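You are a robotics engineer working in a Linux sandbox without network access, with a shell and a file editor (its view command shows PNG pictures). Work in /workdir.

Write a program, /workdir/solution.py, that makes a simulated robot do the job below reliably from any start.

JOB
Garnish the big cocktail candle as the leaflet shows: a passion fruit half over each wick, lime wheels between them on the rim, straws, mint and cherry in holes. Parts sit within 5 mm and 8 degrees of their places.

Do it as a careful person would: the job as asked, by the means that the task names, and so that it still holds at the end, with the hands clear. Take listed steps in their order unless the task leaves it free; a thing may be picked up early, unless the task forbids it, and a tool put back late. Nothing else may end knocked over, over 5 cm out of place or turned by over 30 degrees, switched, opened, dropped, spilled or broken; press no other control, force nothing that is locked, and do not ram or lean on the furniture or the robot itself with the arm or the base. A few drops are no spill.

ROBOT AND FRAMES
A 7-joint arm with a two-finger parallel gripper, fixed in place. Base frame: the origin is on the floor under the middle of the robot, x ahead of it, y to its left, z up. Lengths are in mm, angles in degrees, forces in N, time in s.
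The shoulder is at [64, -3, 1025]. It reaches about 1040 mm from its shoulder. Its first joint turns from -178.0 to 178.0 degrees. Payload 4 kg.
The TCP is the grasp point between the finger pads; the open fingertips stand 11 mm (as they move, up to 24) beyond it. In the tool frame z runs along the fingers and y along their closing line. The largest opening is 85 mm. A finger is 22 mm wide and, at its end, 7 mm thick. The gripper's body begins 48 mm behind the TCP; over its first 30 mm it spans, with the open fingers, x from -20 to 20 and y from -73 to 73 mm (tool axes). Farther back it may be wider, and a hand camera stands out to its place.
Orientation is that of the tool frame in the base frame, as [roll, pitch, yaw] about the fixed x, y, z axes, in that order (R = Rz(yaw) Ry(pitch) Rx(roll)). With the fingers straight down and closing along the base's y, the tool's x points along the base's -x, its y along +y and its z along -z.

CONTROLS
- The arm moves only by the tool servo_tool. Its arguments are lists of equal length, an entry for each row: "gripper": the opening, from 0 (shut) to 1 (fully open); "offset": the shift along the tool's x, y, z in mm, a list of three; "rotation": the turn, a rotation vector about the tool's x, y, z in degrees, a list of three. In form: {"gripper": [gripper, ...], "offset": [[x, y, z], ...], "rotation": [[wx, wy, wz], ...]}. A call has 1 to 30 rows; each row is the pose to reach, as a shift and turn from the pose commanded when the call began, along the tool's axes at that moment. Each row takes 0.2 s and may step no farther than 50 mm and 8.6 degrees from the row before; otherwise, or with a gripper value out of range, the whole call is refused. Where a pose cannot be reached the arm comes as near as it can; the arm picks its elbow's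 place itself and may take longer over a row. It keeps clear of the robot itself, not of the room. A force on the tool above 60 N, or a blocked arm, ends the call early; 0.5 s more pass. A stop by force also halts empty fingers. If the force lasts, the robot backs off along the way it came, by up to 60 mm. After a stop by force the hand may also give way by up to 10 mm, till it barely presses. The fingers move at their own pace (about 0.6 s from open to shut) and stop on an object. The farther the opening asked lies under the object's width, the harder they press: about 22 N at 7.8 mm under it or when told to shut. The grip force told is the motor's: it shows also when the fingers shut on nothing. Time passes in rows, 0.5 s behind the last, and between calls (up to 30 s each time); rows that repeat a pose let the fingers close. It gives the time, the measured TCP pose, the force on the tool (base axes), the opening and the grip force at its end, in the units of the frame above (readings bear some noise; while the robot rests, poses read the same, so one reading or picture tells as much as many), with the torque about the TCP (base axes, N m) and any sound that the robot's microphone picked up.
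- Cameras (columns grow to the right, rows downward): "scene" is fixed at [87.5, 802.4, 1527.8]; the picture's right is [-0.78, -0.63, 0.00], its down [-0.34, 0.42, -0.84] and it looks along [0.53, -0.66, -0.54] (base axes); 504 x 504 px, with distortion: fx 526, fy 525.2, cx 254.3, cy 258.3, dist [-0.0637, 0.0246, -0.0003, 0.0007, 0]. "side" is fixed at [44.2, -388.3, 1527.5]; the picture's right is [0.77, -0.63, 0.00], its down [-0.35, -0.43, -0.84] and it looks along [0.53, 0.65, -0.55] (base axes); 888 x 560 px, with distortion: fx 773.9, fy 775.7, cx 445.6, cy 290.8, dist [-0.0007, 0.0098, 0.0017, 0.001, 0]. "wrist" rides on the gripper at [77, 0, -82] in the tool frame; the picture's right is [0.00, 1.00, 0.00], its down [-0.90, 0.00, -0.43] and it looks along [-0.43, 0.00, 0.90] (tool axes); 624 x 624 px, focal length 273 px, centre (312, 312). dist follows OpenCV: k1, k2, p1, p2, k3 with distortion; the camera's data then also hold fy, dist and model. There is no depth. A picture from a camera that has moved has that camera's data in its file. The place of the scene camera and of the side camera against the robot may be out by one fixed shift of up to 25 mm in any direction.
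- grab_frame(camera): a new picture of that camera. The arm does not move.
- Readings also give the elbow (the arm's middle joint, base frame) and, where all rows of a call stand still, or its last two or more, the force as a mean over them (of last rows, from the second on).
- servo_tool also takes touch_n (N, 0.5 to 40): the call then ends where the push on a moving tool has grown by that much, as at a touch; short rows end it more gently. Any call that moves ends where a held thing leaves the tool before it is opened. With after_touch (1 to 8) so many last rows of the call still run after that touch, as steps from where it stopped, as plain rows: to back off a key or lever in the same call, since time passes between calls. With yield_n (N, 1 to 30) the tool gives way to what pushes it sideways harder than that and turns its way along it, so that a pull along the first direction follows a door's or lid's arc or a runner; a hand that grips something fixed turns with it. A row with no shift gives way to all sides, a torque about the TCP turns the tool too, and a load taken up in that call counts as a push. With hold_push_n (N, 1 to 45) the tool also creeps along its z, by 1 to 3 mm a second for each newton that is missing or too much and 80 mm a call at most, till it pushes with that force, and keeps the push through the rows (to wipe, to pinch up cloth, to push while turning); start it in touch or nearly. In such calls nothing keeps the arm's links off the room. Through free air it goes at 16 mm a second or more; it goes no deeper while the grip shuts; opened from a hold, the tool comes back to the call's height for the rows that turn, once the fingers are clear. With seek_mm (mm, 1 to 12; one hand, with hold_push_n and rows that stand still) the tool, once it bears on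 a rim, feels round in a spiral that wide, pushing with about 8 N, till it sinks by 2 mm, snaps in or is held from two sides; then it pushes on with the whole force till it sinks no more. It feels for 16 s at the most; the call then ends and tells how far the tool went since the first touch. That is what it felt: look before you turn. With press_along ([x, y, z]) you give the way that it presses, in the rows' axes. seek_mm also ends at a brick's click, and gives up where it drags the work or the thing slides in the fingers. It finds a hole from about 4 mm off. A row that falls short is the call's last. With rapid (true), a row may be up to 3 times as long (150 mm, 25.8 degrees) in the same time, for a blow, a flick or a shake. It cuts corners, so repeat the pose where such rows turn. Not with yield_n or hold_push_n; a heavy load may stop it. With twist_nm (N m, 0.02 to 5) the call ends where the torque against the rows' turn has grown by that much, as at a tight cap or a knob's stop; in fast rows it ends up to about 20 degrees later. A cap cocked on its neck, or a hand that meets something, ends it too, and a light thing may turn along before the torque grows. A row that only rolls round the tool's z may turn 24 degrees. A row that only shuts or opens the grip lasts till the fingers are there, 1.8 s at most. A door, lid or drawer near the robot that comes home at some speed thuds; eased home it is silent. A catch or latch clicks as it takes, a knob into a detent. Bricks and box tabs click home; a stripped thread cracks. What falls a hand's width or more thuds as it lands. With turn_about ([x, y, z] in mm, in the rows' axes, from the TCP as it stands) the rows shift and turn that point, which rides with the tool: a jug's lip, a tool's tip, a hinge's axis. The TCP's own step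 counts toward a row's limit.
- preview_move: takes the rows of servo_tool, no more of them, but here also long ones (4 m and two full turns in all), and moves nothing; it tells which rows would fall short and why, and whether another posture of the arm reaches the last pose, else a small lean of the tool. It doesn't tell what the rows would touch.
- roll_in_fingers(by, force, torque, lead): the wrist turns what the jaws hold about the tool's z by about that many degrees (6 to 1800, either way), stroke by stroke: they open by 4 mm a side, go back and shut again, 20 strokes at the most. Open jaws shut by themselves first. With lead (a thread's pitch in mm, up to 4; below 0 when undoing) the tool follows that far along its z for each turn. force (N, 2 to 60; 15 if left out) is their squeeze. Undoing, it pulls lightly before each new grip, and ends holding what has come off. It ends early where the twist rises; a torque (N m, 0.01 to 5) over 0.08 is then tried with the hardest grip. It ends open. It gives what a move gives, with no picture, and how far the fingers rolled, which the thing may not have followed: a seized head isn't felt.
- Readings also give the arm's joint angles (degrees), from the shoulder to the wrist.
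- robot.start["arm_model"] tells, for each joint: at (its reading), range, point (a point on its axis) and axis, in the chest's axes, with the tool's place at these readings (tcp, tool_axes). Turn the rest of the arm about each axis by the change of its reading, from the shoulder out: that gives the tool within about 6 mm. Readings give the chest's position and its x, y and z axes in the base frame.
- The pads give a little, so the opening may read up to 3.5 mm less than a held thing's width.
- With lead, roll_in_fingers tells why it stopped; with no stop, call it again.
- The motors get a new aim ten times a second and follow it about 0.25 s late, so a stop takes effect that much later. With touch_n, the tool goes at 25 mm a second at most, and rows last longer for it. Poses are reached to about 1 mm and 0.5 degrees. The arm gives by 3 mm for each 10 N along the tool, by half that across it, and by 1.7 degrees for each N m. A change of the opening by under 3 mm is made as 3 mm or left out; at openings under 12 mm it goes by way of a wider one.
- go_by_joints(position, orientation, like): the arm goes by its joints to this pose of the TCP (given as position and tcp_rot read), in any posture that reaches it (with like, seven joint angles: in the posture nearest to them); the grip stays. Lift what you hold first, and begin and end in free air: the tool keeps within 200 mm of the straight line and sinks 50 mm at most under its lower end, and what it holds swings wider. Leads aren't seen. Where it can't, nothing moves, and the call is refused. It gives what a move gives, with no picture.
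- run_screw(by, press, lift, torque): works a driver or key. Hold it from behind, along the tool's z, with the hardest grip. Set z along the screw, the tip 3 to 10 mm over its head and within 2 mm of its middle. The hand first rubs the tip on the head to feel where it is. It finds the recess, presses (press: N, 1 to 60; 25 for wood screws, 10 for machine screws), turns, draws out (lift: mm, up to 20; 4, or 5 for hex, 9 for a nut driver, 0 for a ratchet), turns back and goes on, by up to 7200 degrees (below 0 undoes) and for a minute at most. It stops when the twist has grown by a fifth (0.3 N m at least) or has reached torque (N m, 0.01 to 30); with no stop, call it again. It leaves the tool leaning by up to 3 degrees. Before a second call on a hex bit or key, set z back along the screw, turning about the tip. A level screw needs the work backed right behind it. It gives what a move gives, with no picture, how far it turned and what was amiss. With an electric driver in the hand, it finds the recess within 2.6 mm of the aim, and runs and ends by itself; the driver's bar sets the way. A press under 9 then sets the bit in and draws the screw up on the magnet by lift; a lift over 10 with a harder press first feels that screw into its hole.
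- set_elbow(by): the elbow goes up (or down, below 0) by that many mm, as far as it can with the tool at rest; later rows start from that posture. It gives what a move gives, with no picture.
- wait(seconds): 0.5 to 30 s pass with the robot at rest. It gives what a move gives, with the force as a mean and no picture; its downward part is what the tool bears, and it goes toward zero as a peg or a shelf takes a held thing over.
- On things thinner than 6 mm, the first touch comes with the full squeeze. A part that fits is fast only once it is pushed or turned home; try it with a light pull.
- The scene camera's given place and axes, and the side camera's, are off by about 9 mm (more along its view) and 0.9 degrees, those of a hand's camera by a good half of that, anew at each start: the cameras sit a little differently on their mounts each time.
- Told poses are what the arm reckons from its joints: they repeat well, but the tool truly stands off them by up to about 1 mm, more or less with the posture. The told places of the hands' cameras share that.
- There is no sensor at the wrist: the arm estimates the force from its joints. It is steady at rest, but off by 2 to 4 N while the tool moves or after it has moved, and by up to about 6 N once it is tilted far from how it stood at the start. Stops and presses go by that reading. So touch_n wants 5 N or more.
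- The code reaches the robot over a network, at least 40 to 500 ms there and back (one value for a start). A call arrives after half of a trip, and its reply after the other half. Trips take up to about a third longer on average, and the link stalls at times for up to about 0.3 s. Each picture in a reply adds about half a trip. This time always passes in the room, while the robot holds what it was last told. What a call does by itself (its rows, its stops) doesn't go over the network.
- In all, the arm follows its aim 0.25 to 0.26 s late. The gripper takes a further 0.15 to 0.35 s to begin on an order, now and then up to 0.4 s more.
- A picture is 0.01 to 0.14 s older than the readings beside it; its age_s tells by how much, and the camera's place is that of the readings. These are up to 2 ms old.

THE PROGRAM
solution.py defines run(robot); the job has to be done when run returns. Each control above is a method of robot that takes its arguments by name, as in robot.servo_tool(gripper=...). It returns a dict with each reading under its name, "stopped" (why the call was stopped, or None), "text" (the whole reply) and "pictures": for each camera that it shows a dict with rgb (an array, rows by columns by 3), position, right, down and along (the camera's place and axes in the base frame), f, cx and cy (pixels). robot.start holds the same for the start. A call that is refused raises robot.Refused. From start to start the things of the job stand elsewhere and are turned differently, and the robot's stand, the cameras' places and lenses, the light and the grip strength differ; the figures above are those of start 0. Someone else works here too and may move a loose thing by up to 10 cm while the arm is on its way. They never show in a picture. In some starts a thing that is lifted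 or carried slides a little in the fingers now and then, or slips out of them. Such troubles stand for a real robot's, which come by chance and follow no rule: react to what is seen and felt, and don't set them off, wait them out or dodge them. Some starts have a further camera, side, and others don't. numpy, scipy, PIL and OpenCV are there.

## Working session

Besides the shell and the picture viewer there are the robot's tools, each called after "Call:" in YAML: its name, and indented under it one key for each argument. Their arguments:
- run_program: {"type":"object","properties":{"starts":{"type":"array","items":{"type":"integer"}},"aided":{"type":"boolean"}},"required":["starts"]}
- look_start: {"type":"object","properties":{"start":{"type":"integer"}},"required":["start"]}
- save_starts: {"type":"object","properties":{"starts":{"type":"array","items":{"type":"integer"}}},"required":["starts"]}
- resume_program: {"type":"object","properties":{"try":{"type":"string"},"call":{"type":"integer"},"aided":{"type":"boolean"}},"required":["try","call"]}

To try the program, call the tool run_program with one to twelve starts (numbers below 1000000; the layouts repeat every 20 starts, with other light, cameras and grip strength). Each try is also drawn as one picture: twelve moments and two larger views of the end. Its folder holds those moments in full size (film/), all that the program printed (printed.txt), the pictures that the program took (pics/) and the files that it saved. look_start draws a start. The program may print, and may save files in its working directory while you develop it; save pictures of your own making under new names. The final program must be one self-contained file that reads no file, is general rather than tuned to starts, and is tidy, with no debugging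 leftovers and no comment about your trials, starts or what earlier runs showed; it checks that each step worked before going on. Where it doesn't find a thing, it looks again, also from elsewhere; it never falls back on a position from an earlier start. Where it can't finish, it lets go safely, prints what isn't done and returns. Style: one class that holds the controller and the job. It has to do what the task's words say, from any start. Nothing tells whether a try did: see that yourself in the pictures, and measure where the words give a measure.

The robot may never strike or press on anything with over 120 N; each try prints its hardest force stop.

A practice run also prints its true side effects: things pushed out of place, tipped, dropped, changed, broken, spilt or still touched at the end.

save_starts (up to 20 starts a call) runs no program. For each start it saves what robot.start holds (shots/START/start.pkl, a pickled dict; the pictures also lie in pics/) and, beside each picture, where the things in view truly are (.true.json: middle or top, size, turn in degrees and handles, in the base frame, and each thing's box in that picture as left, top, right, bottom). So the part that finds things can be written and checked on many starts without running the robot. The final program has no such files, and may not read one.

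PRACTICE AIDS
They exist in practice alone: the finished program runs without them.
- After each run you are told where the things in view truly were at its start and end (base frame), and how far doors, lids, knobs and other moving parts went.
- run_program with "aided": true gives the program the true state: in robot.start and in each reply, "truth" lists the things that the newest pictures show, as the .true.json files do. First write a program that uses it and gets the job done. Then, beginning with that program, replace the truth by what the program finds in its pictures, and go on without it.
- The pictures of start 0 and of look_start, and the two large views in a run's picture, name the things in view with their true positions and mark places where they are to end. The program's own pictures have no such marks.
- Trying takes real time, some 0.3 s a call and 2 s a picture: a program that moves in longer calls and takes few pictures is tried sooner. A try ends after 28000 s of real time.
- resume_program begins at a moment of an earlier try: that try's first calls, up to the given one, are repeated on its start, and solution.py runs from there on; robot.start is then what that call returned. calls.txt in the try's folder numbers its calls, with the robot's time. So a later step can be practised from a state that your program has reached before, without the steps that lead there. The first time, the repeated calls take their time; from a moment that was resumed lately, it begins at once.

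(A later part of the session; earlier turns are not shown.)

```bash
cd /workdir/dev; ls; cat mk.sh; wc -l p1_vision.py p2_job.py; cat p2_job.py
```

```text
a.png
an.py
b.png
ba.py
base.py
d.py
dl.sh
dr.py
ed.py
mint.py
mk.sh
mont.py
ov.py
p1_old.py
p1_v2.py
p1_v3.py
p1_vision.py
p2_job.py
p2_old.py
p2_v2.py
p2_v3.py
p3_debug.py
p4_collect.py
p4_drop.py
prog.py
rec.py
t0.py
t1.py
t10.py
t11.py
t12.py
t13.py
t14.py
t15.py
t16.py
t17.py
t18.py
t19.py
t2.py
t20.py
t21.py
t22.py
t23.py
t24.py
t25.py
t26.py
t27.py
t28.py
t3.py
t4.py
t5.py
t6.py
t7.py
t8.py
t9.py
u.py
cd /workdir/dev; cat p1_vision.py p2_job.py > prog.py
case "$1" in final) cp prog.py ../solution.py;; drop) cat prog.py p3_debug.py p4_drop.py > ../solution.py;; *) cat prog.py p3_debug.py > ../solution.py;; esac; python -c "import prog"
  584 p1_vision.py
  837 p2_job.py
 1421 total


# ---------------------------------------------------------------- the job

def kind(name, shape, **facts):
    return Record(name=name, shape=shape, cloud=cloud_of(shape), **facts)


# rests: heights of its origin over the bench where it waits; pinch: the point between the pads;
# beyond: how far that lies beyond the TCP; width, spare: the opening on it, and more to go round it;
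# yaws: the ways it can be gripped; spins: the turns that look different; entry: the length of its fit;
# slides: shifts and turns in the fingers from which to start looking for it.
FRUIT = kind("passion fruit half", fruit_shape(), tone="orange", rests=[8, 0], pinch=19 * Z, beyond=10,
             width=40.5, spare=14, yaws=range(0, 360, 15), spins=[0], entry=WICK_HEIGHT,
             slides=variations(x=[-4, 0, 4], ry=[-6, 0, 6]))
LIME = kind("lime wheel", lime_shape(), tone="green", rests=[37], pinch=13 * Z, beyond=14,
            width=7, spare=16, yaws=[0, 180], spins=range(0, 180, 10), entry=22,
            slides=variations(x=[-4, 0, 4], z=[-3, 3]))
MINT = kind("mint sprig", mint_shape(), tone="green", rests=[5], pinch=84.6 * Z, beyond=12,
            width=34, spare=12, yaws=[0, 120, 240], spins=range(0, 120, 20), entry=HOLE_DEPTH,
            slides=variations(x=[-3, 0, 3], rx=[-5, 0, 5], ry=[-6, 0, 6]))
CHERRY = kind("cherry pick", cherry_shape(), tone="red", rests=[5], pinch=69.5 * Z, beyond=13,
              width=20.4, spare=12, yaws=range(0, 360, 15), spins=[0], entry=HOLE_DEPTH,
              slides=variations(x=[-3, 3], rx=[-10, -5, 0, 5, 10], ry=[-8, 0, 8]))
STRAW = kind("straw", straw_shape(), tone="rosy", rests=[6], pinch=96 * Z, beyond=13,
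             width=8, spare=14, yaws=range(0, 360, 15), spins=[0], entry=HOLE_DEPTH,
             slides=variations(ry=[-5, 0, 5], rz=[0, 120, 240]))
KINDS = FRUIT, LIME, MINT, CHERRY, STRAW


def hold(height, width, slant=0):
    """The lines along which fingers may close on a round part at this height, and the room that it takes between them."""
    cos, sin, _ = radial(slant)
    return Record(point=height * Z, lines=np.vstack([cos * circle(1) + rise * Z for rise in {sin, -sin}]),
                  width=width, span=width if width > 10 else (width + 22 * sin) / cos)


# For a part that has fallen. looks: what to search for; holds: the ways to grip it; slants: further ways,
# good only for getting it out of a tight spot; lying: the ways to lay it down for a better grip.
FRUIT.looks = [fallen(FRUIT.shape, 19, 8, tumbles(20, 0, 85), [(circle(8, 19, 12), "pulp", 0.5), FRUIT.shape.probes[0]]),
               fallen(FRUIT.shape, 10, 16, [turn(180 * X)], [(np.vstack([circle(10, 4, 8), circle(17, 15, 12)]), "purple", 0.9)])]
LIME.looks = [fallen(lime_shape("lime"), 0, 18, [one @ turn(90 * X) for one in tumbles(12, 0, 90)],
                     [(circle(22)[:, [0, 2, 1]], "lime", 1.0), (circle(29)[:, [0, 2, 1]], "no lime", 1.0)])]
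MINT.looks = [fallen(MINT.shape, 78, 6, [one @ spin for one in tumbles(9) for spin in spins([0, 40, 80])],
                     [(rod(6, 66, 12), "green", 0.7)] + MINT.shape.probes)]
CHERRY.looks = [fallen(cherry_shape("any"), 69.5, 8, tumbles(5), CHERRY.shape.probes + [(rod(2, 54, 14), "thin", 0.9)])]
STRAW.looks = [fallen(STRAW.shape, 55, 4, tumbles(5, 0, 90), [(rod(low, low + 36, 12), "rosy", 0.6) for low in (0, 37, 74)])]
FRUIT.holds = [hold(17, 40.5)]
LIME.holds = ([hold(0, 48).but(lines=radial(np.add.outer([0, 180], range(-40, 41, 20)).ravel())[:, [0, 2, 1]])]
              + [hold(0, 7).but(point=13 * side, lines=[Y, -Y]) for side in (Z, X, -X)])
MINT.holds = [hold(84, 32)] + [hold(height, 3.2) for height in (10, 25, 40, 52)]
CHERRY.holds = [hold(69.5, 20.4)] + [hold(height, 3.2) for height in (15, 30, 45)]
STRAW.holds = [hold(height, 8) for height in (100, 80, 55, 30, 10)]
FRUIT.slants = []
LIME.slants = [hold(0, 48).but(lines=circle(1)[:, [0, 2, 1]])]
MINT.slants = [hold(84, 32, slant) for slant in (30, 50, 70)] + [hold(height, 3.2, 30) for height in (10, 35)]
CHERRY.slants = [hold(69.5, 20.4, slant) for slant in (30, 55)] + [hold(height, 3.2, 30) for height in (10, 35)]
STRAW.slants = [hold(height, 8, slant) for height in (100, 55, 10) for slant in (25, 45)]
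FRUIT.lying = [turn(tilt * Y) @ spin for tilt in (0, 40, 80) for spin in spins(range(0, 360, 15))]
LIME.lying = [turn(90 * Y) @ spin for spin in spins([90, 270, 60, 120, 240, 300, 35, 145, 215, 325])]
MINT.lying = CHERRY.lying = [turn(83 * Y) @ spin for spin in spins(range(0, 360, 15))]
STRAW.lying = [turn(90 * Y) @ spin for spin in spins(range(0, 360, 15))]


def place(part, radius, angle, height, turns, bore=None):
    """A part's seat in the candle's frame, whose x points from the middle of the wax to the cherry's hole."""
    mouth = radius * radial(angle)
    return Record(kind=part, mouth=mouth, bore=bore,
                  seats=[pose(spin, mouth + height * Z) for spin in spins(angle + np.array(turns))])


ANY_TURN = range(0, 360, 10)
PLACES = ([place(FRUIT, WICK_RADIUS, angle, 0, ANY_TURN) for angle in (60, 180, 300)]
          + [place(LIME, RIM_RADIUS, angle, 27, [0, 180]) for angle in (0, 120, 240)]
          + [place(MINT, 0, 0, -HOLE_DEPTH, [60, 180, 300], bore=2.45),
             place(CHERRY, HOLE_RADIUS, 0, -HOLE_DEPTH, ANY_TURN, bore=2.45)]
          + [place(STRAW, HOLE_RADIUS, angle, -HOLE_DEPTH, ANY_TURN, bore=4.45) for angle in (120, 240)])

BENCH_HEIGHT = 900.0     # first guess
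HOLDER_HEIGHT = 30.0     # of the board in which the straws, the mint and the cherry wait
BOARD_HEIGHT, RAIL_HEIGHT = 8.0, 35.0   # of the fruit's board, and of the limes' rail on it
APPROACH = 34.0          # the straight way down to a part, and up with it
HOVER = 16.0             # a part is lined up this far over its wick, rim or hole
RELEASE = 12.0           # the fingers open by this much to let go
TOUCH = 6.0              # N
STEEPEST = 62.0          # the most that the hand leans
HOPELESS = 120.0         # the cost of a grip that isn't worth trying
LEANS = 0, -8, 8, -16, 16, -25, 25, -35, 35, -45, 45


class Trouble(Exception):
    """The job can't go on."""


class Slipped(Exception):
    """The part is no longer in the fingers."""


class Garnisher:
    def __init__(self, robot):
        self.robot = robot
        self.reading = robot.start
        self.opening = FULL_GAP
        self.mount = CAMERA_MOUNT
        self.greys = []
        self.view = None     # the latest
        self.bench = BENCH_HEIGHT
        self.candle = None
        self.leaflet = None
        self.boards = np.zeros((0, 3))
        self.clearings = []  # where the fruit stood: room to lay a part down
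        self.loose = []      # parts that wait: kind, pose and, if they have fallen, the look that they have
        self.seated = []     # parts on the candle: place, pose in the candle's frame
        self.held = None     # the part in the fingers: kind, pose in the tool frame, width, where to put it down
        self.searches = 0    # since a part was last taken
        self.failed = []     # tool poses of the grips that have failed since then

    # ------------------------------------------------------------ what stands where

    def things(self, without=None):
        """The parts that stand about, as (kind, pose)."""
        return ([(part.kind, part.pose) for part in self.loose if part is not without]
                + [(part.place.kind, self.candle @ part.pose) for part in self.seated if part is not without])

    def low_obstacles(self, without=None):
        clouds = [put(frame, part.cloud) for part, frame in self.things(without)]
        return np.vstack(clouds + [put(self.candle, CANDLE_CLOUD)]) if self.candle is not None else np.zeros((0, 3))

    def tall_obstacles(self):
        return put(self.leaflet, LEAFLET_CLOUD) if self.leaflet is not None else np.zeros((0, 3))

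    def obstacles(self, near, level, without=None):
        """All that the hand must keep clear of round a point, but for the surface at this level."""
        points = np.vstack([self.low_obstacles(without), self.tall_obstacles(), self.boards])
        return points[(np.linalg.norm(points - near, axis=1) < 400) & (points[:, 2] > level + 4)]

    def occluders(self, without=None):
        held = [(self.held.kind, self.tool @ self.held.pose)] if self.held and self.held is not without else []
        return [(part.shape, frame) for part, frame in self.things(without) + held] + [(BOWL, self.candle)]

    def open_places(self):
        return [place for place in PLACES if all(part.place is not place for part in self.seated)]

    def open_holes(self):
        return [place for place in self.open_places() if place.bore]

    # ------------------------------------------------------------ moving

    @property
    def tool(self):
        rotation = Rotation.from_euler("xyz", self.reading["tcp_rot"], degrees=True).as_matrix()
        return pose(rotation, self.reading["position"])

    def servo(self, shifts, turns, **guard):
        self.reading = self.robot.servo_tool(gripper=[self.opening / FULL_GAP] * len(shifts),
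                                             offset=np.asarray(shifts).tolist(), rotation=np.asarray(turns).tolist(), **guard)
        if self.held and (self.reading["finger_gap"] < 1.2 or "left the tool" in (self.reading["stopped"] or "")):
            self.opening, self.held = self.held.width + RELEASE, None
            raise Slipped("it slipped out of the fingers")
        return not self.reading["stopped"]

    def move(self, target, step=35.0, touch=None):
        """Go straight to a pose, `step` mm a row; False where something stops the arm first."""
        for _ in range(12):
            way = poses_between(self.tool, target, step)
            rows = np.linalg.inv(self.tool) @ np.array((way + [target])[:21])
            if not self.servo(rows[:, :3, 3], turn_of(rows[:, :3, :3]), **({"touch_n": touch} if touch else {})):
                return False
            if len(way) <= len(rows):
                break
        return True

    def settle(self, target):
        """Take out what is left of the way to a pose; False if the arm doesn't get there."""
        for _ in range(3):
            change = np.linalg.inv(self.tool) @ target
            if np.linalg.norm(change[:3, 3]) < 0.25 and np.linalg.norm(turn_of(change[:3, :3])) < 0.15:
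                break
            self.move(target, 10)
        return np.linalg.norm((self.tool - target)[:3, 3]) < 2

    def grip(self, opening):
        self.opening = float(np.clip(opening, 0, FULL_GAP))
        self.servo(np.zeros((3, 3)), np.zeros((3, 3)))

    def easiest(self, tools):
        """The first of these poses that is within easy reach and clear of the leaflet, else the nearest to that."""
        points = self.tall_obstacles()
        return min(tools, key=lambda tool: max(0, strain(tool), 12 - clearance(tool, self.opening, points)))

    def raised(self, tool):
        """This pose, high enough for the hand and what it holds to pass over everything."""
        points, pivot = gripper_corners(self.opening), tool[:3, 3]
        top = self.low_obstacles()[:, 2].max(initial=self.bench + 120) + 14
        if self.held:
            points, pivot = np.vstack([points, put(self.held.pose, self.held.kind.cloud)]), put(tool, self.held.pose[:3, 3])
            top += 25 * self.held.askew
        return self.easiest(shifted(one, max(0, top - level_of(one, points)) * Z) for one in leanings(tool, pivot))

    def route(self, start, end, splits=2):
        """Waypoints from one raised pose to another, split where the straight way would overtax the arm."""
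        worst = max(poses_between(start, end, 35), key=strain)
        if splits and strain(worst) > 3 + max(0, strain(start), strain(end)):
            middle = self.raised(worst)
            return self.route(start, middle, splits - 1) + self.route(middle, end, splits - 1)
        return [end]

    def go(self, target, touch=None):
        change = np.linalg.inv(self.tool) @ target
        far = np.linalg.norm(change[:3, 3]) > 2 or np.linalg.norm(turn_of(change[:3, :3])) > 1
        if (far or self.opening > self.reading["finger_gap"] + 3) and not self.move(target, touch=touch):
            raise Trouble(f"the arm was stopped on its way ({self.reading['stopped']})")

    def travel(self, target):
        """Go up, across and down to a pose."""
        self.go(self.raised(self.tool))
        for waypoint in self.route(self.tool, self.raised(target)):
            self.go(waypoint)
        self.go(target, 2 * TOUCH)

    def go_home(self):
        """Go to a high pose over the bench's edge, and take a plain posture there, with the elbow up."""
        self.move(self.raised(shifted(self.tool, max(0, self.bench + 390 - self.tool[2, 3]) * Z)))
        home = pose(hand(180, -10), [450, 0, self.bench + 390])
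        angles = Rotation.from_matrix(home[:3, :3]).as_euler("xyz", degrees=True)
        try:
            self.reading = self.robot.go_by_joints(position=home[:3, 3].tolist(), orientation=angles.tolist(),
                                                   like=[0, 10, 0, 70, 0, 100, 0])
        except self.robot.Refused:
            self.travel(home)

    # ------------------------------------------------------------ looking

    def look(self):
        picture = self.robot.grab_frame(camera="wrist")["pictures"]["wrist"]
        rgb = np.float32(picture["rgb"])
        self.greys.append(rgb[590:620, 280:340].mean((0, 1)))   # the gripper's body is a neutral grey
        grey = np.mean(self.greys, axis=0)
        self.view = Record(rgb=rgb * np.float32(grey.mean() / grey), maps={}, tool=self.tool, camera=self.tool @ self.mount,
                           gap=self.reading["finger_gap"], focal=picture["f"],
                           centre=np.array([picture["cx"], picture["cy"]]) - 0.5)
        return self.view

    def look_at(self, point, yaw, lean, distance, aside=0.0, above=0.0):
        """Take a picture that shows the point from this far, so much aside of its middle and above it."""
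        axes = hand(yaw, lean)
        stand = pose(axes, point - axes @ put(self.mount, [aside, -above, distance]))
        self.travel(self.raised(self.easiest(leanings(stand, point))))
        return self.look()

    def look_down_at(self, point, yaw=180, height=240):
< truncated lines 314-610 >
...rotation.T
            rolls = 20 * rotation[:, 2] * [1, 1, 0] * (kind is FRUIT)
            return pose(rotation, np.append(spot[:2] - points[:, :2].mean(0), self.bench + BOARD_HEIGHT - points[:, 2].min()) + rolls)

        ways = [(self.best_grip(Record(kind=kind.but(holds=kind.holds[:1]), pose=laid(spin @ attitudes[0]), look=kind.looks[0]), place).cost, spin)
                for spin in spins(range(0, 360, 30))]
        least, to_candle = min(cost for cost, _ in ways), np.linalg.inv(self.candle)
        return Record(kind=kind, mouth=put(to_candle, spot), bore=None, cost=least,
                      seats=[to_candle @ laid(spin @ attitude) for cost, spin in ways if cost <= least + 3 for attitude in attitudes])

    def plan(self, part, place):
        """The grip for a part, with the place to take it to: its own, first a resting place, or None."""
        grip = self.best_grip(part, place)
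        if part.look and part.kind is STRAW:   # either end may go up
            before, part.pose = part.pose, part.pose @ pose(turn(180 * X), 110 * Z)
            turned = self.best_grip(part, place)
            grip, part.pose = (turned, part.pose) if turned.cost < grip.cost else (grip, before)
        if part.look and grip.cost > 30 and self.clearings:
            rest = self.resting_place(place, part.kind.lying)
            first = self.best_grip(part, rest)
            grip = first if not grip.place or first.cost + rest.cost + 10 < grip.cost else grip
            if grip.cost > 0.7 * HOPELESS:
                cramped = part.but(kind=part.kind.but(holds=part.kind.holds + part.kind.slants, spare=7))
                first = self.best_grip(cramped, self.resting_place(place, [part.pose[:3, :3]]), part)
                grip = first if not grip.place or first.cost + 40 < grip.cost else grip
        return grip

    # ------------------------------------------------------------ picking

    def examine(self, part, grip):
        """Measure a waiting part from two sides and end above it; False if it's gone."""
        grasp = part.pose @ grip.pose
        self.opening = FULL_GAP
        aside = 70 * grasp[:3, 1] * np.sign(grasp[:3, 1] @ (self.tool - grasp)[:3, 3])
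        views = []
        for shift in (aside + 60 * Z, 40 * Z):
            self.travel(self.raised(shifted(grasp, shift)))
            views.append(self.look())
        found = self.fit_loose(part, views, [5, 5, 3, 3, 3, 15], shifts=(-3, 0, 3))
        part.pose = self.turned_like(part.kind, found.pose, part.pose)
        return found.score > 0.5

    @staticmethod
    def turned_like(kind, frame, other):
        """For a round part, this pose with the other's turn about its axis."""
        if kind in (LIME, MINT):
            return frame
        return pose(swing(other[:3, 2], frame[:3, 2]) @ other[:3, :3], frame[:3, 3])

    def reach(self, part, grasp, width):
        """Bring the open fingers round a part. If it lies, they feel for the surface and stay just over it."""
        if not part.look:
            return self.move(grasp, 4, TOUCH) and self.settle(grasp)
        growth = level_of(grasp, gripper_corners(self.opening)[:48]) - level_of(grasp, gripper_corners(width)[:48])
        if not (self.move(shifted(grasp, 6 * self.way_out(part, grasp)), 4, TOUCH) and self.settle(shifted(grasp, 4 * Z))):
            return False
        if not self.move(shifted(grasp, -(growth + 3) * Z), 0.8, TOUCH):
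            grasp = shifted(grasp, (self.tool[2, 3] - grasp[2, 3] + growth + 0.7) * Z)
        return self.settle(grasp)

    def take(self, part, grip):
        """Grip a part and lift it; False if it is no longer there."""
        kind, grasp = part.kind, part.pose @ grip.pose
        way = self.way_out(part, grasp)
        above = shifted(grasp, APPROACH * way)
        self.opening = grip.opening
        if self.move(self.raised(above)) and self.move(above, 15, 2 * TOUCH) and self.settle(above):
            found = self.fit_loose(part, [self.look()], [3, 3, 1, 2, 2, 5])
            still = np.linalg.norm(put(found.pose, kind.pinch) - put(part.pose, kind.pinch)) < 4
            if found.score > 0.4 and still and self.reach(part, grasp, grip.width):
                self.grip(0)
                if self.reading["finger_gap"] > grip.width + 2:
                    self.grip(0)
                gap, give = self.reading["finger_gap"], max(4, 0.2 * grip.width)
                least, most = (0.6 * grip.width, grip.span + 2.5) if part.look else (grip.width - give, grip.width + give)
                if least < gap < most:
                    self.loose.remove(part)
                    self.held = Record(kind=kind, pose=np.linalg.inv(self.tool) @ part.pose, width=gap,
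                                       home=part.pose, askew=bool(part.look))
                    self.searches, self.failed = 0, []
                    self.move(shifted(self.tool, 30 * (way if part.look else part.pose[:3, 2])), 4)
                    return True
                self.grip(grip.opening)
            self.move(above, 10)
        self.failed.append(grasp)
        return False

    def search(self, kind):
        """Look for a part of this kind, each time from elsewhere, till one is known to be waiting."""
        self.opening = FULL_GAP
        searches = ([self.survey]
                    + [partial(self.hunt, kind, self.candle[:3, 3] + step) for step in (0 * Y, -220 * Y, 220 * Y, 120 * X - 120 * Y)]
                    + [partial(self.survey, offset) for offset in ((60, 150), (60, -150), (-60, 0), (120, 0))])
        places = len(self.open_places())
        for search in searches[self.searches:]:
            self.searches += 1
            search()
            if len(self.open_places()) < places or any(part.kind is kind for part in self.loose):
                return
        raise Trouble(f"no {kind.name} could be found")

    def pick(self, place):
        """Try to take a part for this place; True once it is in the fingers, fit to go there."""
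        kind = place.kind
        part = max((part for part in self.loose if part.kind is kind), key=lambda part: part.score, default=None)
        if part is None:
            self.search(kind)
            return False
        grip = self.plan(part, place)
        if not grip.place:
            raise Trouble(f"a {kind.name} has fallen where the hand can't get at it")
        if self.examine(part, grip) and self.take(part, grip):
            if grip.place is place:
                return True
            part.pose = self.held.home = self.candle @ grip.seat
            self.put_down()
        self.loose = [other for other in self.loose if other is not part]
        if not (part.score > 1 and self.hunt(kind, put(part.pose, kind.shape.centre))):
            self.search(kind)
        return False

    # ------------------------------------------------------------ placing

    def measure_held(self, view, least=0.45):
        """Fit the part in the fingers, where it may have slid; False if it doesn't show."""
        kind, guess, others = self.held.kind, view.tool @ self.held.pose, self.occluders(self.held)
        axes = Rotation.align_vectors([-guess[:3, 2], view.tool[:3, 1]], [Z, Y], [np.inf, 1])[0].as_matrix()
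        slack, floor = np.array([3, 1.5, 3, 5, 5, 5]), self.candle[2, 3] + 1
        found = self.fit_part(kind.shape, guess, [view], slack, kind.slides, others, floor, axes)
        if found.score < 0.6:
            slides = variations(x=[-9, 0, 9], z=[-7, 0, 7], ry=[-16, 0, 16], rz=[-40, 0, 40] if kind is MINT else [0])
            starts = [far + near for far in slides for near in kind.slides[::5 if kind is MINT else 2]]
            farther = self.fit_part(kind.shape, guess, [view], 3 * slack, starts, others, floor, axes)
            found = farther if farther.score > found.score + 0.15 else found
        self.held.score = found.score
        if found.score > 0.45:
            self.held.pose = np.linalg.inv(view.tool) @ found.pose
        return found.score > least

    def tool_for(self, seat, rise=0.0):
        """The tool pose that holds the part `rise` above this seat."""
        return shifted(self.candle @ seat, rise * Z) @ np.linalg.inv(self.held.pose)

    def seat_now(self, place, seat):
        """For a round part, this seat with the turn that the part has in the fingers."""
        return self.turned_like(place.kind, seat, np.linalg.inv(self.candle) @ self.tool @ self.held.pose)

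    def line_up(self, place):
        """Bring the part to hover straight over its seat, by sight; returns that seat, or None."""
        rise = place.kind.entry + HOVER
        for attempt in range(4):
            seat = self.best_seat(place, self.held.pose, self.held.width).seat
            self.travel(self.raised(self.tool_for(seat, rise)))
            for _ in range(5):
                view = self.look()
                seen, tracked = self.measure_held(view), self.track_candle(view)
                if tracked is False or (tracked is None and attempt == 0):
                    break
                seat = self.seat_now(place, seat)
                goal = self.tool_for(seat, rise)
                miss = (self.candle @ seat - self.tool @ self.held.pose)[:3, 3] + rise * Z
                if not (self.move(shifted(goal, max(0, -miss[2] - 20) * Z), 10, 2 * TOUCH) and self.move(goal, 5, TOUCH)):
                    break
                if self.settle(goal) and seen and np.linalg.norm(miss[:2]) < 2 and abs(miss[2]) < 12:
                    return seat
            self.check_candle()
        return None

    def lower(self, place, seat, nudge):
        """Lower the part into its seat by feel; True once it is seen to be there."""
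        kind = place.kind
        if not (self.move(self.tool_for(seat, kind.entry + 6), 4, TOUCH) and self.measure_held(self.look())):
            return False
        seat = self.seat_now(place, seat)
        unsure = (self.candle @ seat)[:3, 0] if kind is LIME else radial(bearing(self.tool[:3, 1]) + 90)
        goal = shifted(self.tool_for(seat), nudge * unsure)
        for rise, step in ((kind.entry + 4, 2), (kind.entry - 6, 1), (4, 2), (-2, 1)):
            if not self.move(shifted(goal, rise * Z), step, TOUCH):
                break
        view = self.look()
        seen, frame = self.measure_held(view, least=0.22), self.tool @ self.held.pose   # it is in the hand's shade now
        miss = put(frame, kind.shape.centre) - put(self.candle @ seat, kind.shape.centre)
        there = miss[2] < 8 and np.linalg.norm(miss[:2]) < 6 and angle_between(frame[:3, 2], Z) < 12
        return seen and there and self.track_candle(view) is not False

    def let_go(self):
        width, self.held = self.reading["finger_gap"], None
        self.grip(width + RELEASE)
        self.move(shifted(self.tool, APPROACH * Z), 8)

    def insert(self, place):
        """Bring the part in the fingers into its seat and let go; False if it doesn't go in."""
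        for nudge in (0, 0, 1.5, -1.5, 3, -3):
            seat, start = self.line_up(place), self.tool
            if seat is None:
                break
            if self.lower(place, seat, nudge):
                self.let_go()
                self.seated.append(Record(place=place, pose=seat, last_seen=put(self.candle, place.mouth)))
                return True
            self.move(shifted(self.tool, (start - self.tool)[2, 3] * Z), 5)
        return False

    def put_down(self):
        """Set the part in the fingers down where it was taken, or on the resting place that was chosen for it."""
        home = self.held.home @ np.linalg.inv(self.held.pose)
        self.travel(shifted(home, APPROACH * Z))
        self.move(shifted(home, -2 * Z), 2, TOUCH)
        self.let_go()

    # ------------------------------------------------------------ checking

    def sits(self, part, views):
        found = self.fit_seated(part, views)
        part.found = found
        return found.score > 0.45 and found.shift < 5 and found.tilt < 8

    def inspect(self):
        """Look the candle over from three sides, and go after the parts that don't sit in their places."""
        self.opening = FULL_GAP
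        self.check_candle()
        views = [self.view] + [self.look_at(self.candle[:3, 3] + 30 * Z, yaw, -5, 210) for yaw in (100, 260)]
        astray = [part for part in self.seated if not self.sits(part, views)]
        self.seated = [part for part in self.seated if part not in astray]
        for part in astray:
            self.hunt(part.place.kind, part.last_seen)

    def set_aside(self, place):
        """Put down a part that didn't go in, and look afresh at it and at the candle."""
        held = self.held
        if held.askew and self.clearings:
            rest = self.resting_place(place, [held.home[:3, :3]])
            held.home = self.candle @ self.best_seat(rest, held.pose, held.width).seat
        self.put_down()
        self.hunt(place.kind, held.home[:3, 3])
        self.inspect()

    def garnish(self, place):
        """Try to bring a part to this place, and see that it stays there."""
        if abs(self.reading["joint angles"][2]) > 70:   # the elbow has wandered aside
            self.go_home()
        try:
            if not self.pick(place):
                return
            if not self.insert(place):
                self.set_aside(place)
                return
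        except Slipped:   # it may have fallen into its seat; if not, the inspection goes after it
            self.seated.append(Record(place=place, pose=place.seats[0], last_seen=self.tool[:3, 3]))
            self.grip(self.opening)
            self.move(shifted(self.tool, APPROACH * Z), 8)
            self.inspect()
            return
        self.opening = FULL_GAP
        self.travel(self.raised(self.tool))
        if not self.sits(self.seated[-1], [self.look()]) or not self.open_places():
            self.inspect()

    # ------------------------------------------------------------ the whole job

    def get_ready(self):
        self.go_home()
        self.calibrate()
        self.survey()
        self.map_boards()

    def withdraw(self):
        """End with empty fingers, well clear of everything."""
        try:
            if self.held:
                self.put_down()
        except (Trouble, Slipped) as trouble:
            print(f"A part could not be put back: {trouble}.")
        self.move(self.raised(shifted(self.tool, max(0, self.bench + 300 - self.tool[2, 3]) * Z)))

    def run(self):
        try:
            self.get_ready()
            for _ in range(3 * len(PLACES)):
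                if self.open_places():
                    self.garnish(self.open_places()[0])
        except (Trouble, self.robot.Refused) as trouble:
            print(f"Stopped: {trouble}.")
        self.withdraw()
        missing = ", ".join(place.kind.name for place in self.open_places())
        print(f"Not done; still to be placed: {missing}." if missing else "The candle is garnished.")


def run(robot):
    Garnisher(robot).run()
```

```bash
cd /workdir/dev; sed -n 305,612p p2_job.py
```

```text
                return np.append(misfit, 0.2 * change / [6, 6, 8, 1, 1, 1, 30, 30, 10, 5])

            result = least_squares(errors, np.zeros(10), loss="soft_l1", f_scale=0.4)
            if len(sightings) >= 16 and np.percentile(abs(result.fun), 90) < 0.8:
                self.mount, self.candle = solved(result.x)
                self.bench = self.candle[2, 3] - WAX_HEIGHT
                return
        raise Trouble("the candle's holes could not be measured")

    def track_candle(self, view):
        """Whether the candle stands where it is thought to; None if the view can't tell. Holes refine its pose."""
        holes = self.holes_in(view, self.candle, self.occluders())
        mouths = np.array([place.mouth for place, middle in holes if middle is not None])
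        middles = np.array([middle for _, middle in holes if middle is not None])

        def moved(change):
            return shifted(self.candle, [change[0], change[1], 0]) @ pose(turn(change[2] * Z))

        if len(mouths):
            result = least_squares(lambda change: np.append(put(moved(change), mouths) - middles, change * [0.03, 0.03, 0.3]),
                                   np.zeros(3), loss="soft_l1", f_scale=0.3)
            if np.median(np.linalg.norm(put(moved(result.x), mouths) - middles, axis=1)) < 0.8:
                self.candle = moved(result.x)
                return True
        fruits = [self.fit_seated(part, [view]) for part in self.seated if part.place.kind is FRUIT]
        if any(found.score > 0.5 and found.shift < 4 for found in fruits):
            return True
        return False if holes or any(found.edges > 100 for found in fruits) else None

    def check_candle(self):
        """Look at the candle from where nothing hides it, and search for it if it has been moved."""
        for _ in range(3):
            if self.track_candle(self.look_down_at(self.candle[:3, 3])):
                return
            candle = self.find_candle()
            self.candle = pose(candle[:3, :3], np.append(candle[:2, 3], self.bench + WAX_HEIGHT))
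        raise Trouble("the candle was not found again")

    def free(self, places):
        """Those of the places that aren't in or behind the leaflet."""
        if self.leaflet is None:
            return places
        x, y, z = put(np.linalg.inv(self.leaflet), places).T
        return places[(x < z * LEAFLET_RISE[0] / LEAFLET_RISE[2] - 8) | (y < -5) | (y > LEAFLET_WIDTH + 5)]

    def survey(self, offset=(0, 0)):
        """Find the leaflet, and list the parts that wait on the bench."""
        middle = np.append(self.candle[:2, 3] + offset, self.bench + 50)
        views = [self.look_at(middle + side * Y, 180, -10, 360, above=90) for side in (-200, -60, 80, 220)]
        corners = grid(np.append(self.candle[:2, 3] + [150, 0], self.bench), (120, 250, 0), (4, 4, 1))
        for leaflet in vote(LEAFLET, views, corners, spins(range(-12, 13, 3)), limit=int(self.leaflet is None)):
            self.leaflet = leaflet.pose if leaflet.score > 0.5 else None
        self.loose = []
        for part in KINDS:
            places = self.free(np.vstack([spots(view, part.tone, self.bench + rest + part.shape.centre[2], 12, 2)
                                          for view in views for rest in part.rests]))
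            places = places[np.linalg.norm(places[:, :2] - self.candle[:2, 3], axis=1) > 95]
            found = [Record(kind=part, pose=one.pose, score=one.score, look=None)
                     for one in vote(part.shape, views, places, spins(part.spins), limit=5, apart=25) if one.score > 0.5]
            for one in found:
                fitted = self.fit_loose(one, views, [3, 3, 2, 3, 3, 8])
                one.pose, one.score = fitted.pose, one.score * fitted.score
            wanted = sum(place.kind is part for place in self.open_places())
            self.loose += sorted((one for one in found if one.score > 0.3), key=lambda one: -one.score)[:wanted]

    def map_boards(self):
        """Lay the two boards and the rail under the parts as they first stand."""
        def origins(*kinds):
            return [part.pose[:3, 3] for part in self.loose if part.kind in kinds]

        self.clearings = origins(FRUIT)
        for points, margin, height in ((origins(MINT, CHERRY, STRAW), 35, HOLDER_HEIGHT), (origins(FRUIT, LIME), 40, BOARD_HEIGHT),
                                       (origins(LIME), 2, RAIL_HEIGHT)):
            if points:
                self.boards = np.vstack([self.boards, slab(points, margin, self.bench + height)])

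    def spot(self, kind, near):
        """The best match for a part of this kind in any pose round a point, other than those that are known."""
        middle = np.append(near[:2], self.bench + 40)
        views = [self.look_at(middle + step, 180, -12, 270, above=65) for step in (-110 * Y, -90 * X, 70 * X, 110 * Y)]
        known = [(other.shape, frame) for other, frame in self.things() if kind is FRUIT or other is not FRUIT]
        room, others, found = self.free(grid(middle + 24 * Z, (180, 180, 60), (3, 3, 3))), self.occluders(), []
        for look in kind.looks:
            name = look.probes[0][1]
            for view in views:
                paint_out(view, name, known)
            places = coloured(views, name, look.core / 2, room, others)[:max(900, 10 ** 6 // len(look.rotations))]
            for one in vote(look, views, places, look.rotations, 5, 4, least=0.1, others=others, floor=self.bench - 2):
                part = Record(kind=kind, pose=one.pose, look=look)
                fitted = self.fit_loose(part, views, [4, 4, 4, 8, 8, 8])
                part.pose, part.score = slot_turn(fitted.pose, views, others) if kind is LIME else fitted.pose, one.score * fitted.score
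                found.append(part)
        return max((part for part in found if part.score > 0.22), key=lambda part: part.score, default=None)

    def hunt(self, kind, near):
        """Search round a point for a part that has gone astray, and list it as seated or loose; False if in vain."""
        self.opening = FULL_GAP
        part = self.spot(kind, near)
        if part and np.linalg.norm((put(part.pose, part.look.centre) - near)[:2]) > 50:
            part = self.spot(kind, put(part.pose, part.look.centre))
        if not part:
            return False
        part.score += 1   # it goes first
        middle, tilt = kind.cloud.mean(0), angle_between(part.pose[:3, 2], Z)
        if kind is STRAW and tilt < 10:   # it stands in a hole, which hides its foot
            floors = np.array([self.bench + kind.rests[0], self.candle[2, 3] - HOLE_DEPTH])
            part.pose[2, 3] = floors[abs(floors - part.pose[2, 3]).argmin()]
        for place in self.open_places():
            seat = min(place.seats, key=lambda seat: angle_between((self.candle @ seat)[:3, 0], part.pose[:3, 0]))
            askew = np.linalg.norm(turn_of((self.candle @ seat)[:3, :3].T @ part.pose[:3, :3])) if kind is LIME else tilt
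            if place.kind is kind and askew < 6 and np.linalg.norm(put(self.candle @ seat, middle) - put(part.pose, middle)) < 3.5:
                self.seated.append(Record(place=place, pose=seat, last_seen=near))
                return True
        if tilt < 10 and (kind not in (FRUIT, LIME) or level_of(part.pose, kind.cloud) > self.bench + 4):
            part.look = None   # it stands in a holder
        self.loose.append(part)
        return True

    def fit_part(self, shape, guess, views, slack, starts, others, floor, axes):
        if shape.lines is STRAW.shape.lines:   # its stripes may stand at any turn about its axis
            slack = np.append(slack[:5], 400)
        return fit(shape, guess, views, slack, starts, others, floor, axes)

    def fit_loose(self, part, views, slack, shifts=(0,)):
        floor = self.bench + HOLDER_HEIGHT + 1 if part.kind in (MINT, CHERRY, STRAW) and not part.look else 0
        turns = {STRAW: [0, 120, 240], MINT: [-15, 15]}.get(part.kind, [0])
        return self.fit_part(part.look or part.kind.shape, part.pose, views, slack, variations(x=shifts, y=shifts, rz=turns),
                             self.occluders(part), floor, part.pose[:3, :3])

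    def fit_seated(self, part, views):
        """Fit a part near its seat, and tell how far it stands from there."""
        kind, seat = part.place.kind, self.candle @ part.pose
        starts = variations(rz=[0, 120, 240]) if kind is STRAW else variations(x=[-1.5, 1.5], y=[-1.5, 1.5])
        found = self.fit_part(kind.shape, seat, views, [3, 3, 1 + len(views), 4, 4, 6], starts, self.occluders(part),
                              self.candle[2, 3] + 1, np.eye(3))
        middle = kind.cloud.mean(0)
        found.shift = np.linalg.norm(put(found.pose, middle) - put(seat, middle))
        found.tilt = angle_between(found.pose[:3, 2], Z)
        return found

    # ------------------------------------------------------------ planning a grip

    @staticmethod
    def standing_grips(kind):
        """Tool poses in the part's frame. A leaning hand rises, so that no finger goes deeper for it."""
        past = fingertip(kind.width) - kind.beyond
        for lean, yaw in itertools.product(LEANS, kind.yaws):
            axes, (cos, sin, _) = hand(yaw, lean), radial(abs(lean))
            pinch = kind.pinch - 10 * radial(yaw) * (kind is MINT) + (past * (cos - 1) + 11 * sin) * Z
            yield Record(pose=pose(axes, pinch - kind.beyond * axes[:, 2]), width=kind.width, span=kind.width,
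                         cost=abs(lean))

    @staticmethod
    def fallen_grips(part):
        """Tool poses in the part's frame, with the fingers just over the surface on which it lies."""
        level = level_of(part.pose, part.kind.cloud)
        for way in part.kind.holds:
            pinch, fingers, tip = put(part.pose, way.point), gripper_corners(way.width)[:48], fingertip(way.width)
            for line in [line for line in way.lines @ part.pose[:3, :3].T if abs(line[2]) < 0.55]:
                upright = swing(radial(bearing(line)), line) @ hand(bearing(line) - 90)
                for lean in range(-60, 46, 15):
                    axes = upright @ turn(-lean * Y)
                    for aside, past in ((0, 11), (0, 5), (-7, 5), (7, 5)):
                        tool = pose(axes, pinch - axes @ [aside, 0, tip - past])
                        tool = shifted(tool, max(0, level + 0.5 - level_of(tool, fingers)) * upright[:, 2] / upright[2, 2])
                        x, _, z = (pinch - tool[:3, 3]) @ axes
                        bite = min(11 - abs(x), tip - z)
                        if bite > 1:
                            yield way.but(pose=np.linalg.inv(part.pose) @ tool,
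                                          cost=20 / bite + 30 * line[2] ** 2 + 10 * (way.width < 4) + way.span - way.width)

    def way_out(self, part, tool):
        """The direction in which to lift a part: straight up, or back along the tool from under the bowl's belly."""
        points = put(np.linalg.inv(self.candle) @ part.pose, part.kind.cloud)
        beside = part.look and points[:, 2].mean() < -10 and np.hypot(points[:, 0], points[:, 1]).min() < 84
        return -tool[:3, 2] if beside else Z

    def hand_cost(self, tool, gap, points, way):
        """Low for a pose with room round the open hand, in easy reach on the way out, and with little turning."""
        lean, length = angle_between(tool[:3, 2], -Z), np.linalg.norm(way)
        if lean > STEEPEST:
            return np.inf
        room = level_of(tool, gripper_corners(gap)[48:]) - self.bench - BOARD_HEIGHT + 4
        for shift in [way * run / length for run in np.arange(0, length, 13)] + [way + rise * Z for rise in (0, 30, 60)]:
            room = min(room, clearance(shifted(tool, shift), gap, points))
            if room < 0.5:
                return HOPELESS + lean
        twist = posture(tool).twist
        return (max(0, 9 - room) ** 2 + max(0, abs(twist) - EASY_TWIST) ** 2 + (lean / 20) ** 2
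                + max(0, strain(tool), strain(shifted(tool, way))) ** 2 + abs(twist - posture(self.tool).twist) / 100)

    def best_seat(self, place, held, width):
        """For a part that is held like this, the turn that leaves the hand most room and the camera a view."""
        kind, others = place.kind, self.occluders(self.held)
        points = self.obstacles(put(self.candle, place.mouth), self.bench + BOARD_HEIGHT)
        holes = [place] if place.bore else self.open_holes()
        rims = put(self.candle, np.vstack([hole.mouth + circle(hole.bore + 2, 0, 8) for hole in holes] or [0 * Z]))

        def rated(seat):
            tool = self.candle @ seat @ np.linalg.inv(held)
            cost = self.hand_cost(tool, width + RELEASE, points, (kind.entry + HOVER) * Z)
            if cost < HOPELESS and place in PLACES:
                hover = shifted(tool, (kind.entry + HOVER) * Z)
                view = self.view.but(tool=hover, camera=hover @ self.mount, gap=width)
                hidden = 1 - in_sight(view, rims, others + [(kind.shape, hover @ held)]).mean()
                if place.bore:
                    hidden += 1 - in_sight(view, put(hover @ held, rod(0, 30, 4)), others).mean()
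                cost += hidden * (20 if place.bore else 5)
            return Record(seat=seat, cost=cost)

        return min(map(rated, place.seats), key=lambda option: option.cost)

    def best_grip(self, part, place, listed=None):
        """The grip that suits best, both where the part is and where it is to go."""
        points = self.obstacles(part.pose[:3, 3], level_of(part.pose, part.kind.cloud), listed or part)
        grips = list(self.fallen_grips(part) if part.look else self.standing_grips(part.kind))
        for grip in grips:
            tool = part.pose @ grip.pose
            grip.opening = grip.span + part.kind.spare
            grip.cost += self.hand_cost(tool, grip.opening, points, APPROACH * self.way_out(part, tool))
            if part.look and grip.cost < HOPELESS:
                grip.cost += HOPELESS * (clearance(tool, grip.width, points) < 0.5)
                grip.cost += 25 * sum(np.linalg.norm(put(tool, -40 * Z) - put(one, -40 * Z)) < 12 for one in self.failed)
            if part.look and place.bore and part.kind.name != STRAW.name:   # a thin stem is best measured aslant
                grip.cost += 25 * radial(2 * angle_between(put(grip.pose, self.mount[:3, 3]) - part.kind.pinch, Z))[0] ** 2
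        best, rated = Record(cost=HOPELESS if part.look else np.inf, place=None), set()
        for grip in sorted(grips, key=lambda grip: grip.cost):
            held = np.linalg.inv(grip.pose)
            manner = grip.width, round(grip.pose[2, 3] / 8), round(10 * held[0, 2]), round(10 * held[1, 2]), held[2, 2] > 0
            if grip.cost < best.cost and manner not in rated:
                rated.add(manner)
                option = self.best_seat(place, held, grip.width)
                grip.cost, grip.seat, grip.place = grip.cost + option.cost, option.seat, place
                best = min(best, grip, key=lambda one: one.cost)
        return best

    def resting_place(self, place, attitudes):
        """A place on the fruit's board to lay a fallen part, so that a second grip can take it to its seat."""
        kind, middle = place.kind, np.mean(self.clearings, axis=0)
        fruits = [part.pose[:3, 3] for part in self.loose if part.kind is FRUIT and not part.look]
        spot = min(self.clearings, key=lambda one: (any(np.linalg.norm(one - fruit) < 45 for fruit in fruits), np.linalg.norm(one - middle)))

        def laid(rotation):
            points = kind.cloud @ rotation.T
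            rolls = 20 * rotation[:, 2] * [1, 1, 0] * (kind is FRUIT)
            return pose(rotation, np.append(spot[:2] - points[:, :2].mean(0), self.bench + BOARD_HEIGHT - points[:, 2].min()) + rolls)

        ways = [(self.best_grip(Record(kind=kind.but(holds=kind.holds[:1]), pose=laid(spin @ attitudes[0]), look=kind.looks[0]), place).cost, spin)
                for spin in spins(range(0, 360, 30))]
        least, to_candle = min(cost for cost, _ in ways), np.linalg.inv(self.candle)
        return Record(kind=kind, mouth=put(to_candle, spot), bore=None, cost=least,
                      seats=[to_candle @ laid(spin @ attitude) for cost, spin in ways if cost <= least + 3 for attitude in attitudes])

    def plan(self, part, place):
        """The grip for a part, with the place to take it to: its own, first a resting place, or None."""
        grip = self.best_grip(part, place)
        if part.look and part.kind is STRAW:   # either end may go up
            before, part.pose = part.pose, part.pose @ pose(turn(180 * X), 110 * Z)
            turned = self.best_grip(part, place)
            grip, part.pose = (turned, part.pose) if turned.cost < grip.cost else (grip, before)
        if part.look and grip.cost > 30 and self.clearings:
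            rest = self.resting_place(place, part.kind.lying)
            first = self.best_grip(part, rest)
            grip = first if not grip.place or first.cost + rest.cost + 10 < grip.cost else grip
            if grip.cost > 0.7 * HOPELESS:
                cramped = part.but(kind=part.kind.but(holds=part.kind.holds + part.kind.slants, spare=7))
                first = self.best_grip(cramped, self.resting_place(place, [part.pose[:3, :3]]), part)
                grip = first if not grip.place or first.cost + 40 < grip.cost else grip
        return grip

    # ------------------------------------------------------------ picking

    def examine(self, part, grip):
        """Measure a waiting part from two sides and end above it; False if it's gone."""
        grasp = part.pose @ grip.pose
        self.opening = FULL_GAP
        aside = 70 * grasp[:3, 1] * np.sign(grasp[:3, 1] @ (self.tool - grasp)[:3, 3])
        views = []
        for shift in (aside + 60 * Z, 40 * Z):
            self.travel(self.raised(shifted(grasp, shift)))
            views.append(self.look())
        found = self.fit_loose(part, views, [5, 5, 3, 3, 3, 15], shifts=(-3, 0, 3))
        part.pose = self.turned_like(part.kind, found.pose, part.pose)
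        return found.score > 0.5

    @staticmethod
    def turned_like(kind, frame, other):
        """For a round part, this pose with the other's turn about its axis."""
        if kind in (LIME, MINT):
            return frame
        return pose(swing(other[:3, 2], frame[:3, 2]) @ other[:3, :3], frame[:3, 3])

    def reach(self, part, grasp, width):
        """Bring the open fingers round a part. If it lies, they feel for the surface and stay just over it."""
        if not part.look:
            return self.move(grasp, 4, TOUCH) and self.settle(grasp)
        growth = level_of(grasp, gripper_corners(self.opening)[:48]) - level_of(grasp, gripper_corners(width)[:48])
        if not (self.move(shifted(grasp, 6 * self.way_out(part, grasp)), 4, TOUCH) and self.settle(shifted(grasp, 4 * Z))):
            return False
        if not self.move(shifted(grasp, -(growth + 3) * Z), 0.8, TOUCH):
            grasp = shifted(grasp, (self.tool[2, 3] - grasp[2, 3] + growth + 0.7) * Z)
        return self.settle(grasp)

    def take(self, part, grip):
        """Grip a part and lift it; False if it is no longer there."""
        kind, grasp = part.kind, part.pose @ grip.pose
        way = self.way_out(part, grasp)
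        above = shifted(grasp, APPROACH * way)
```

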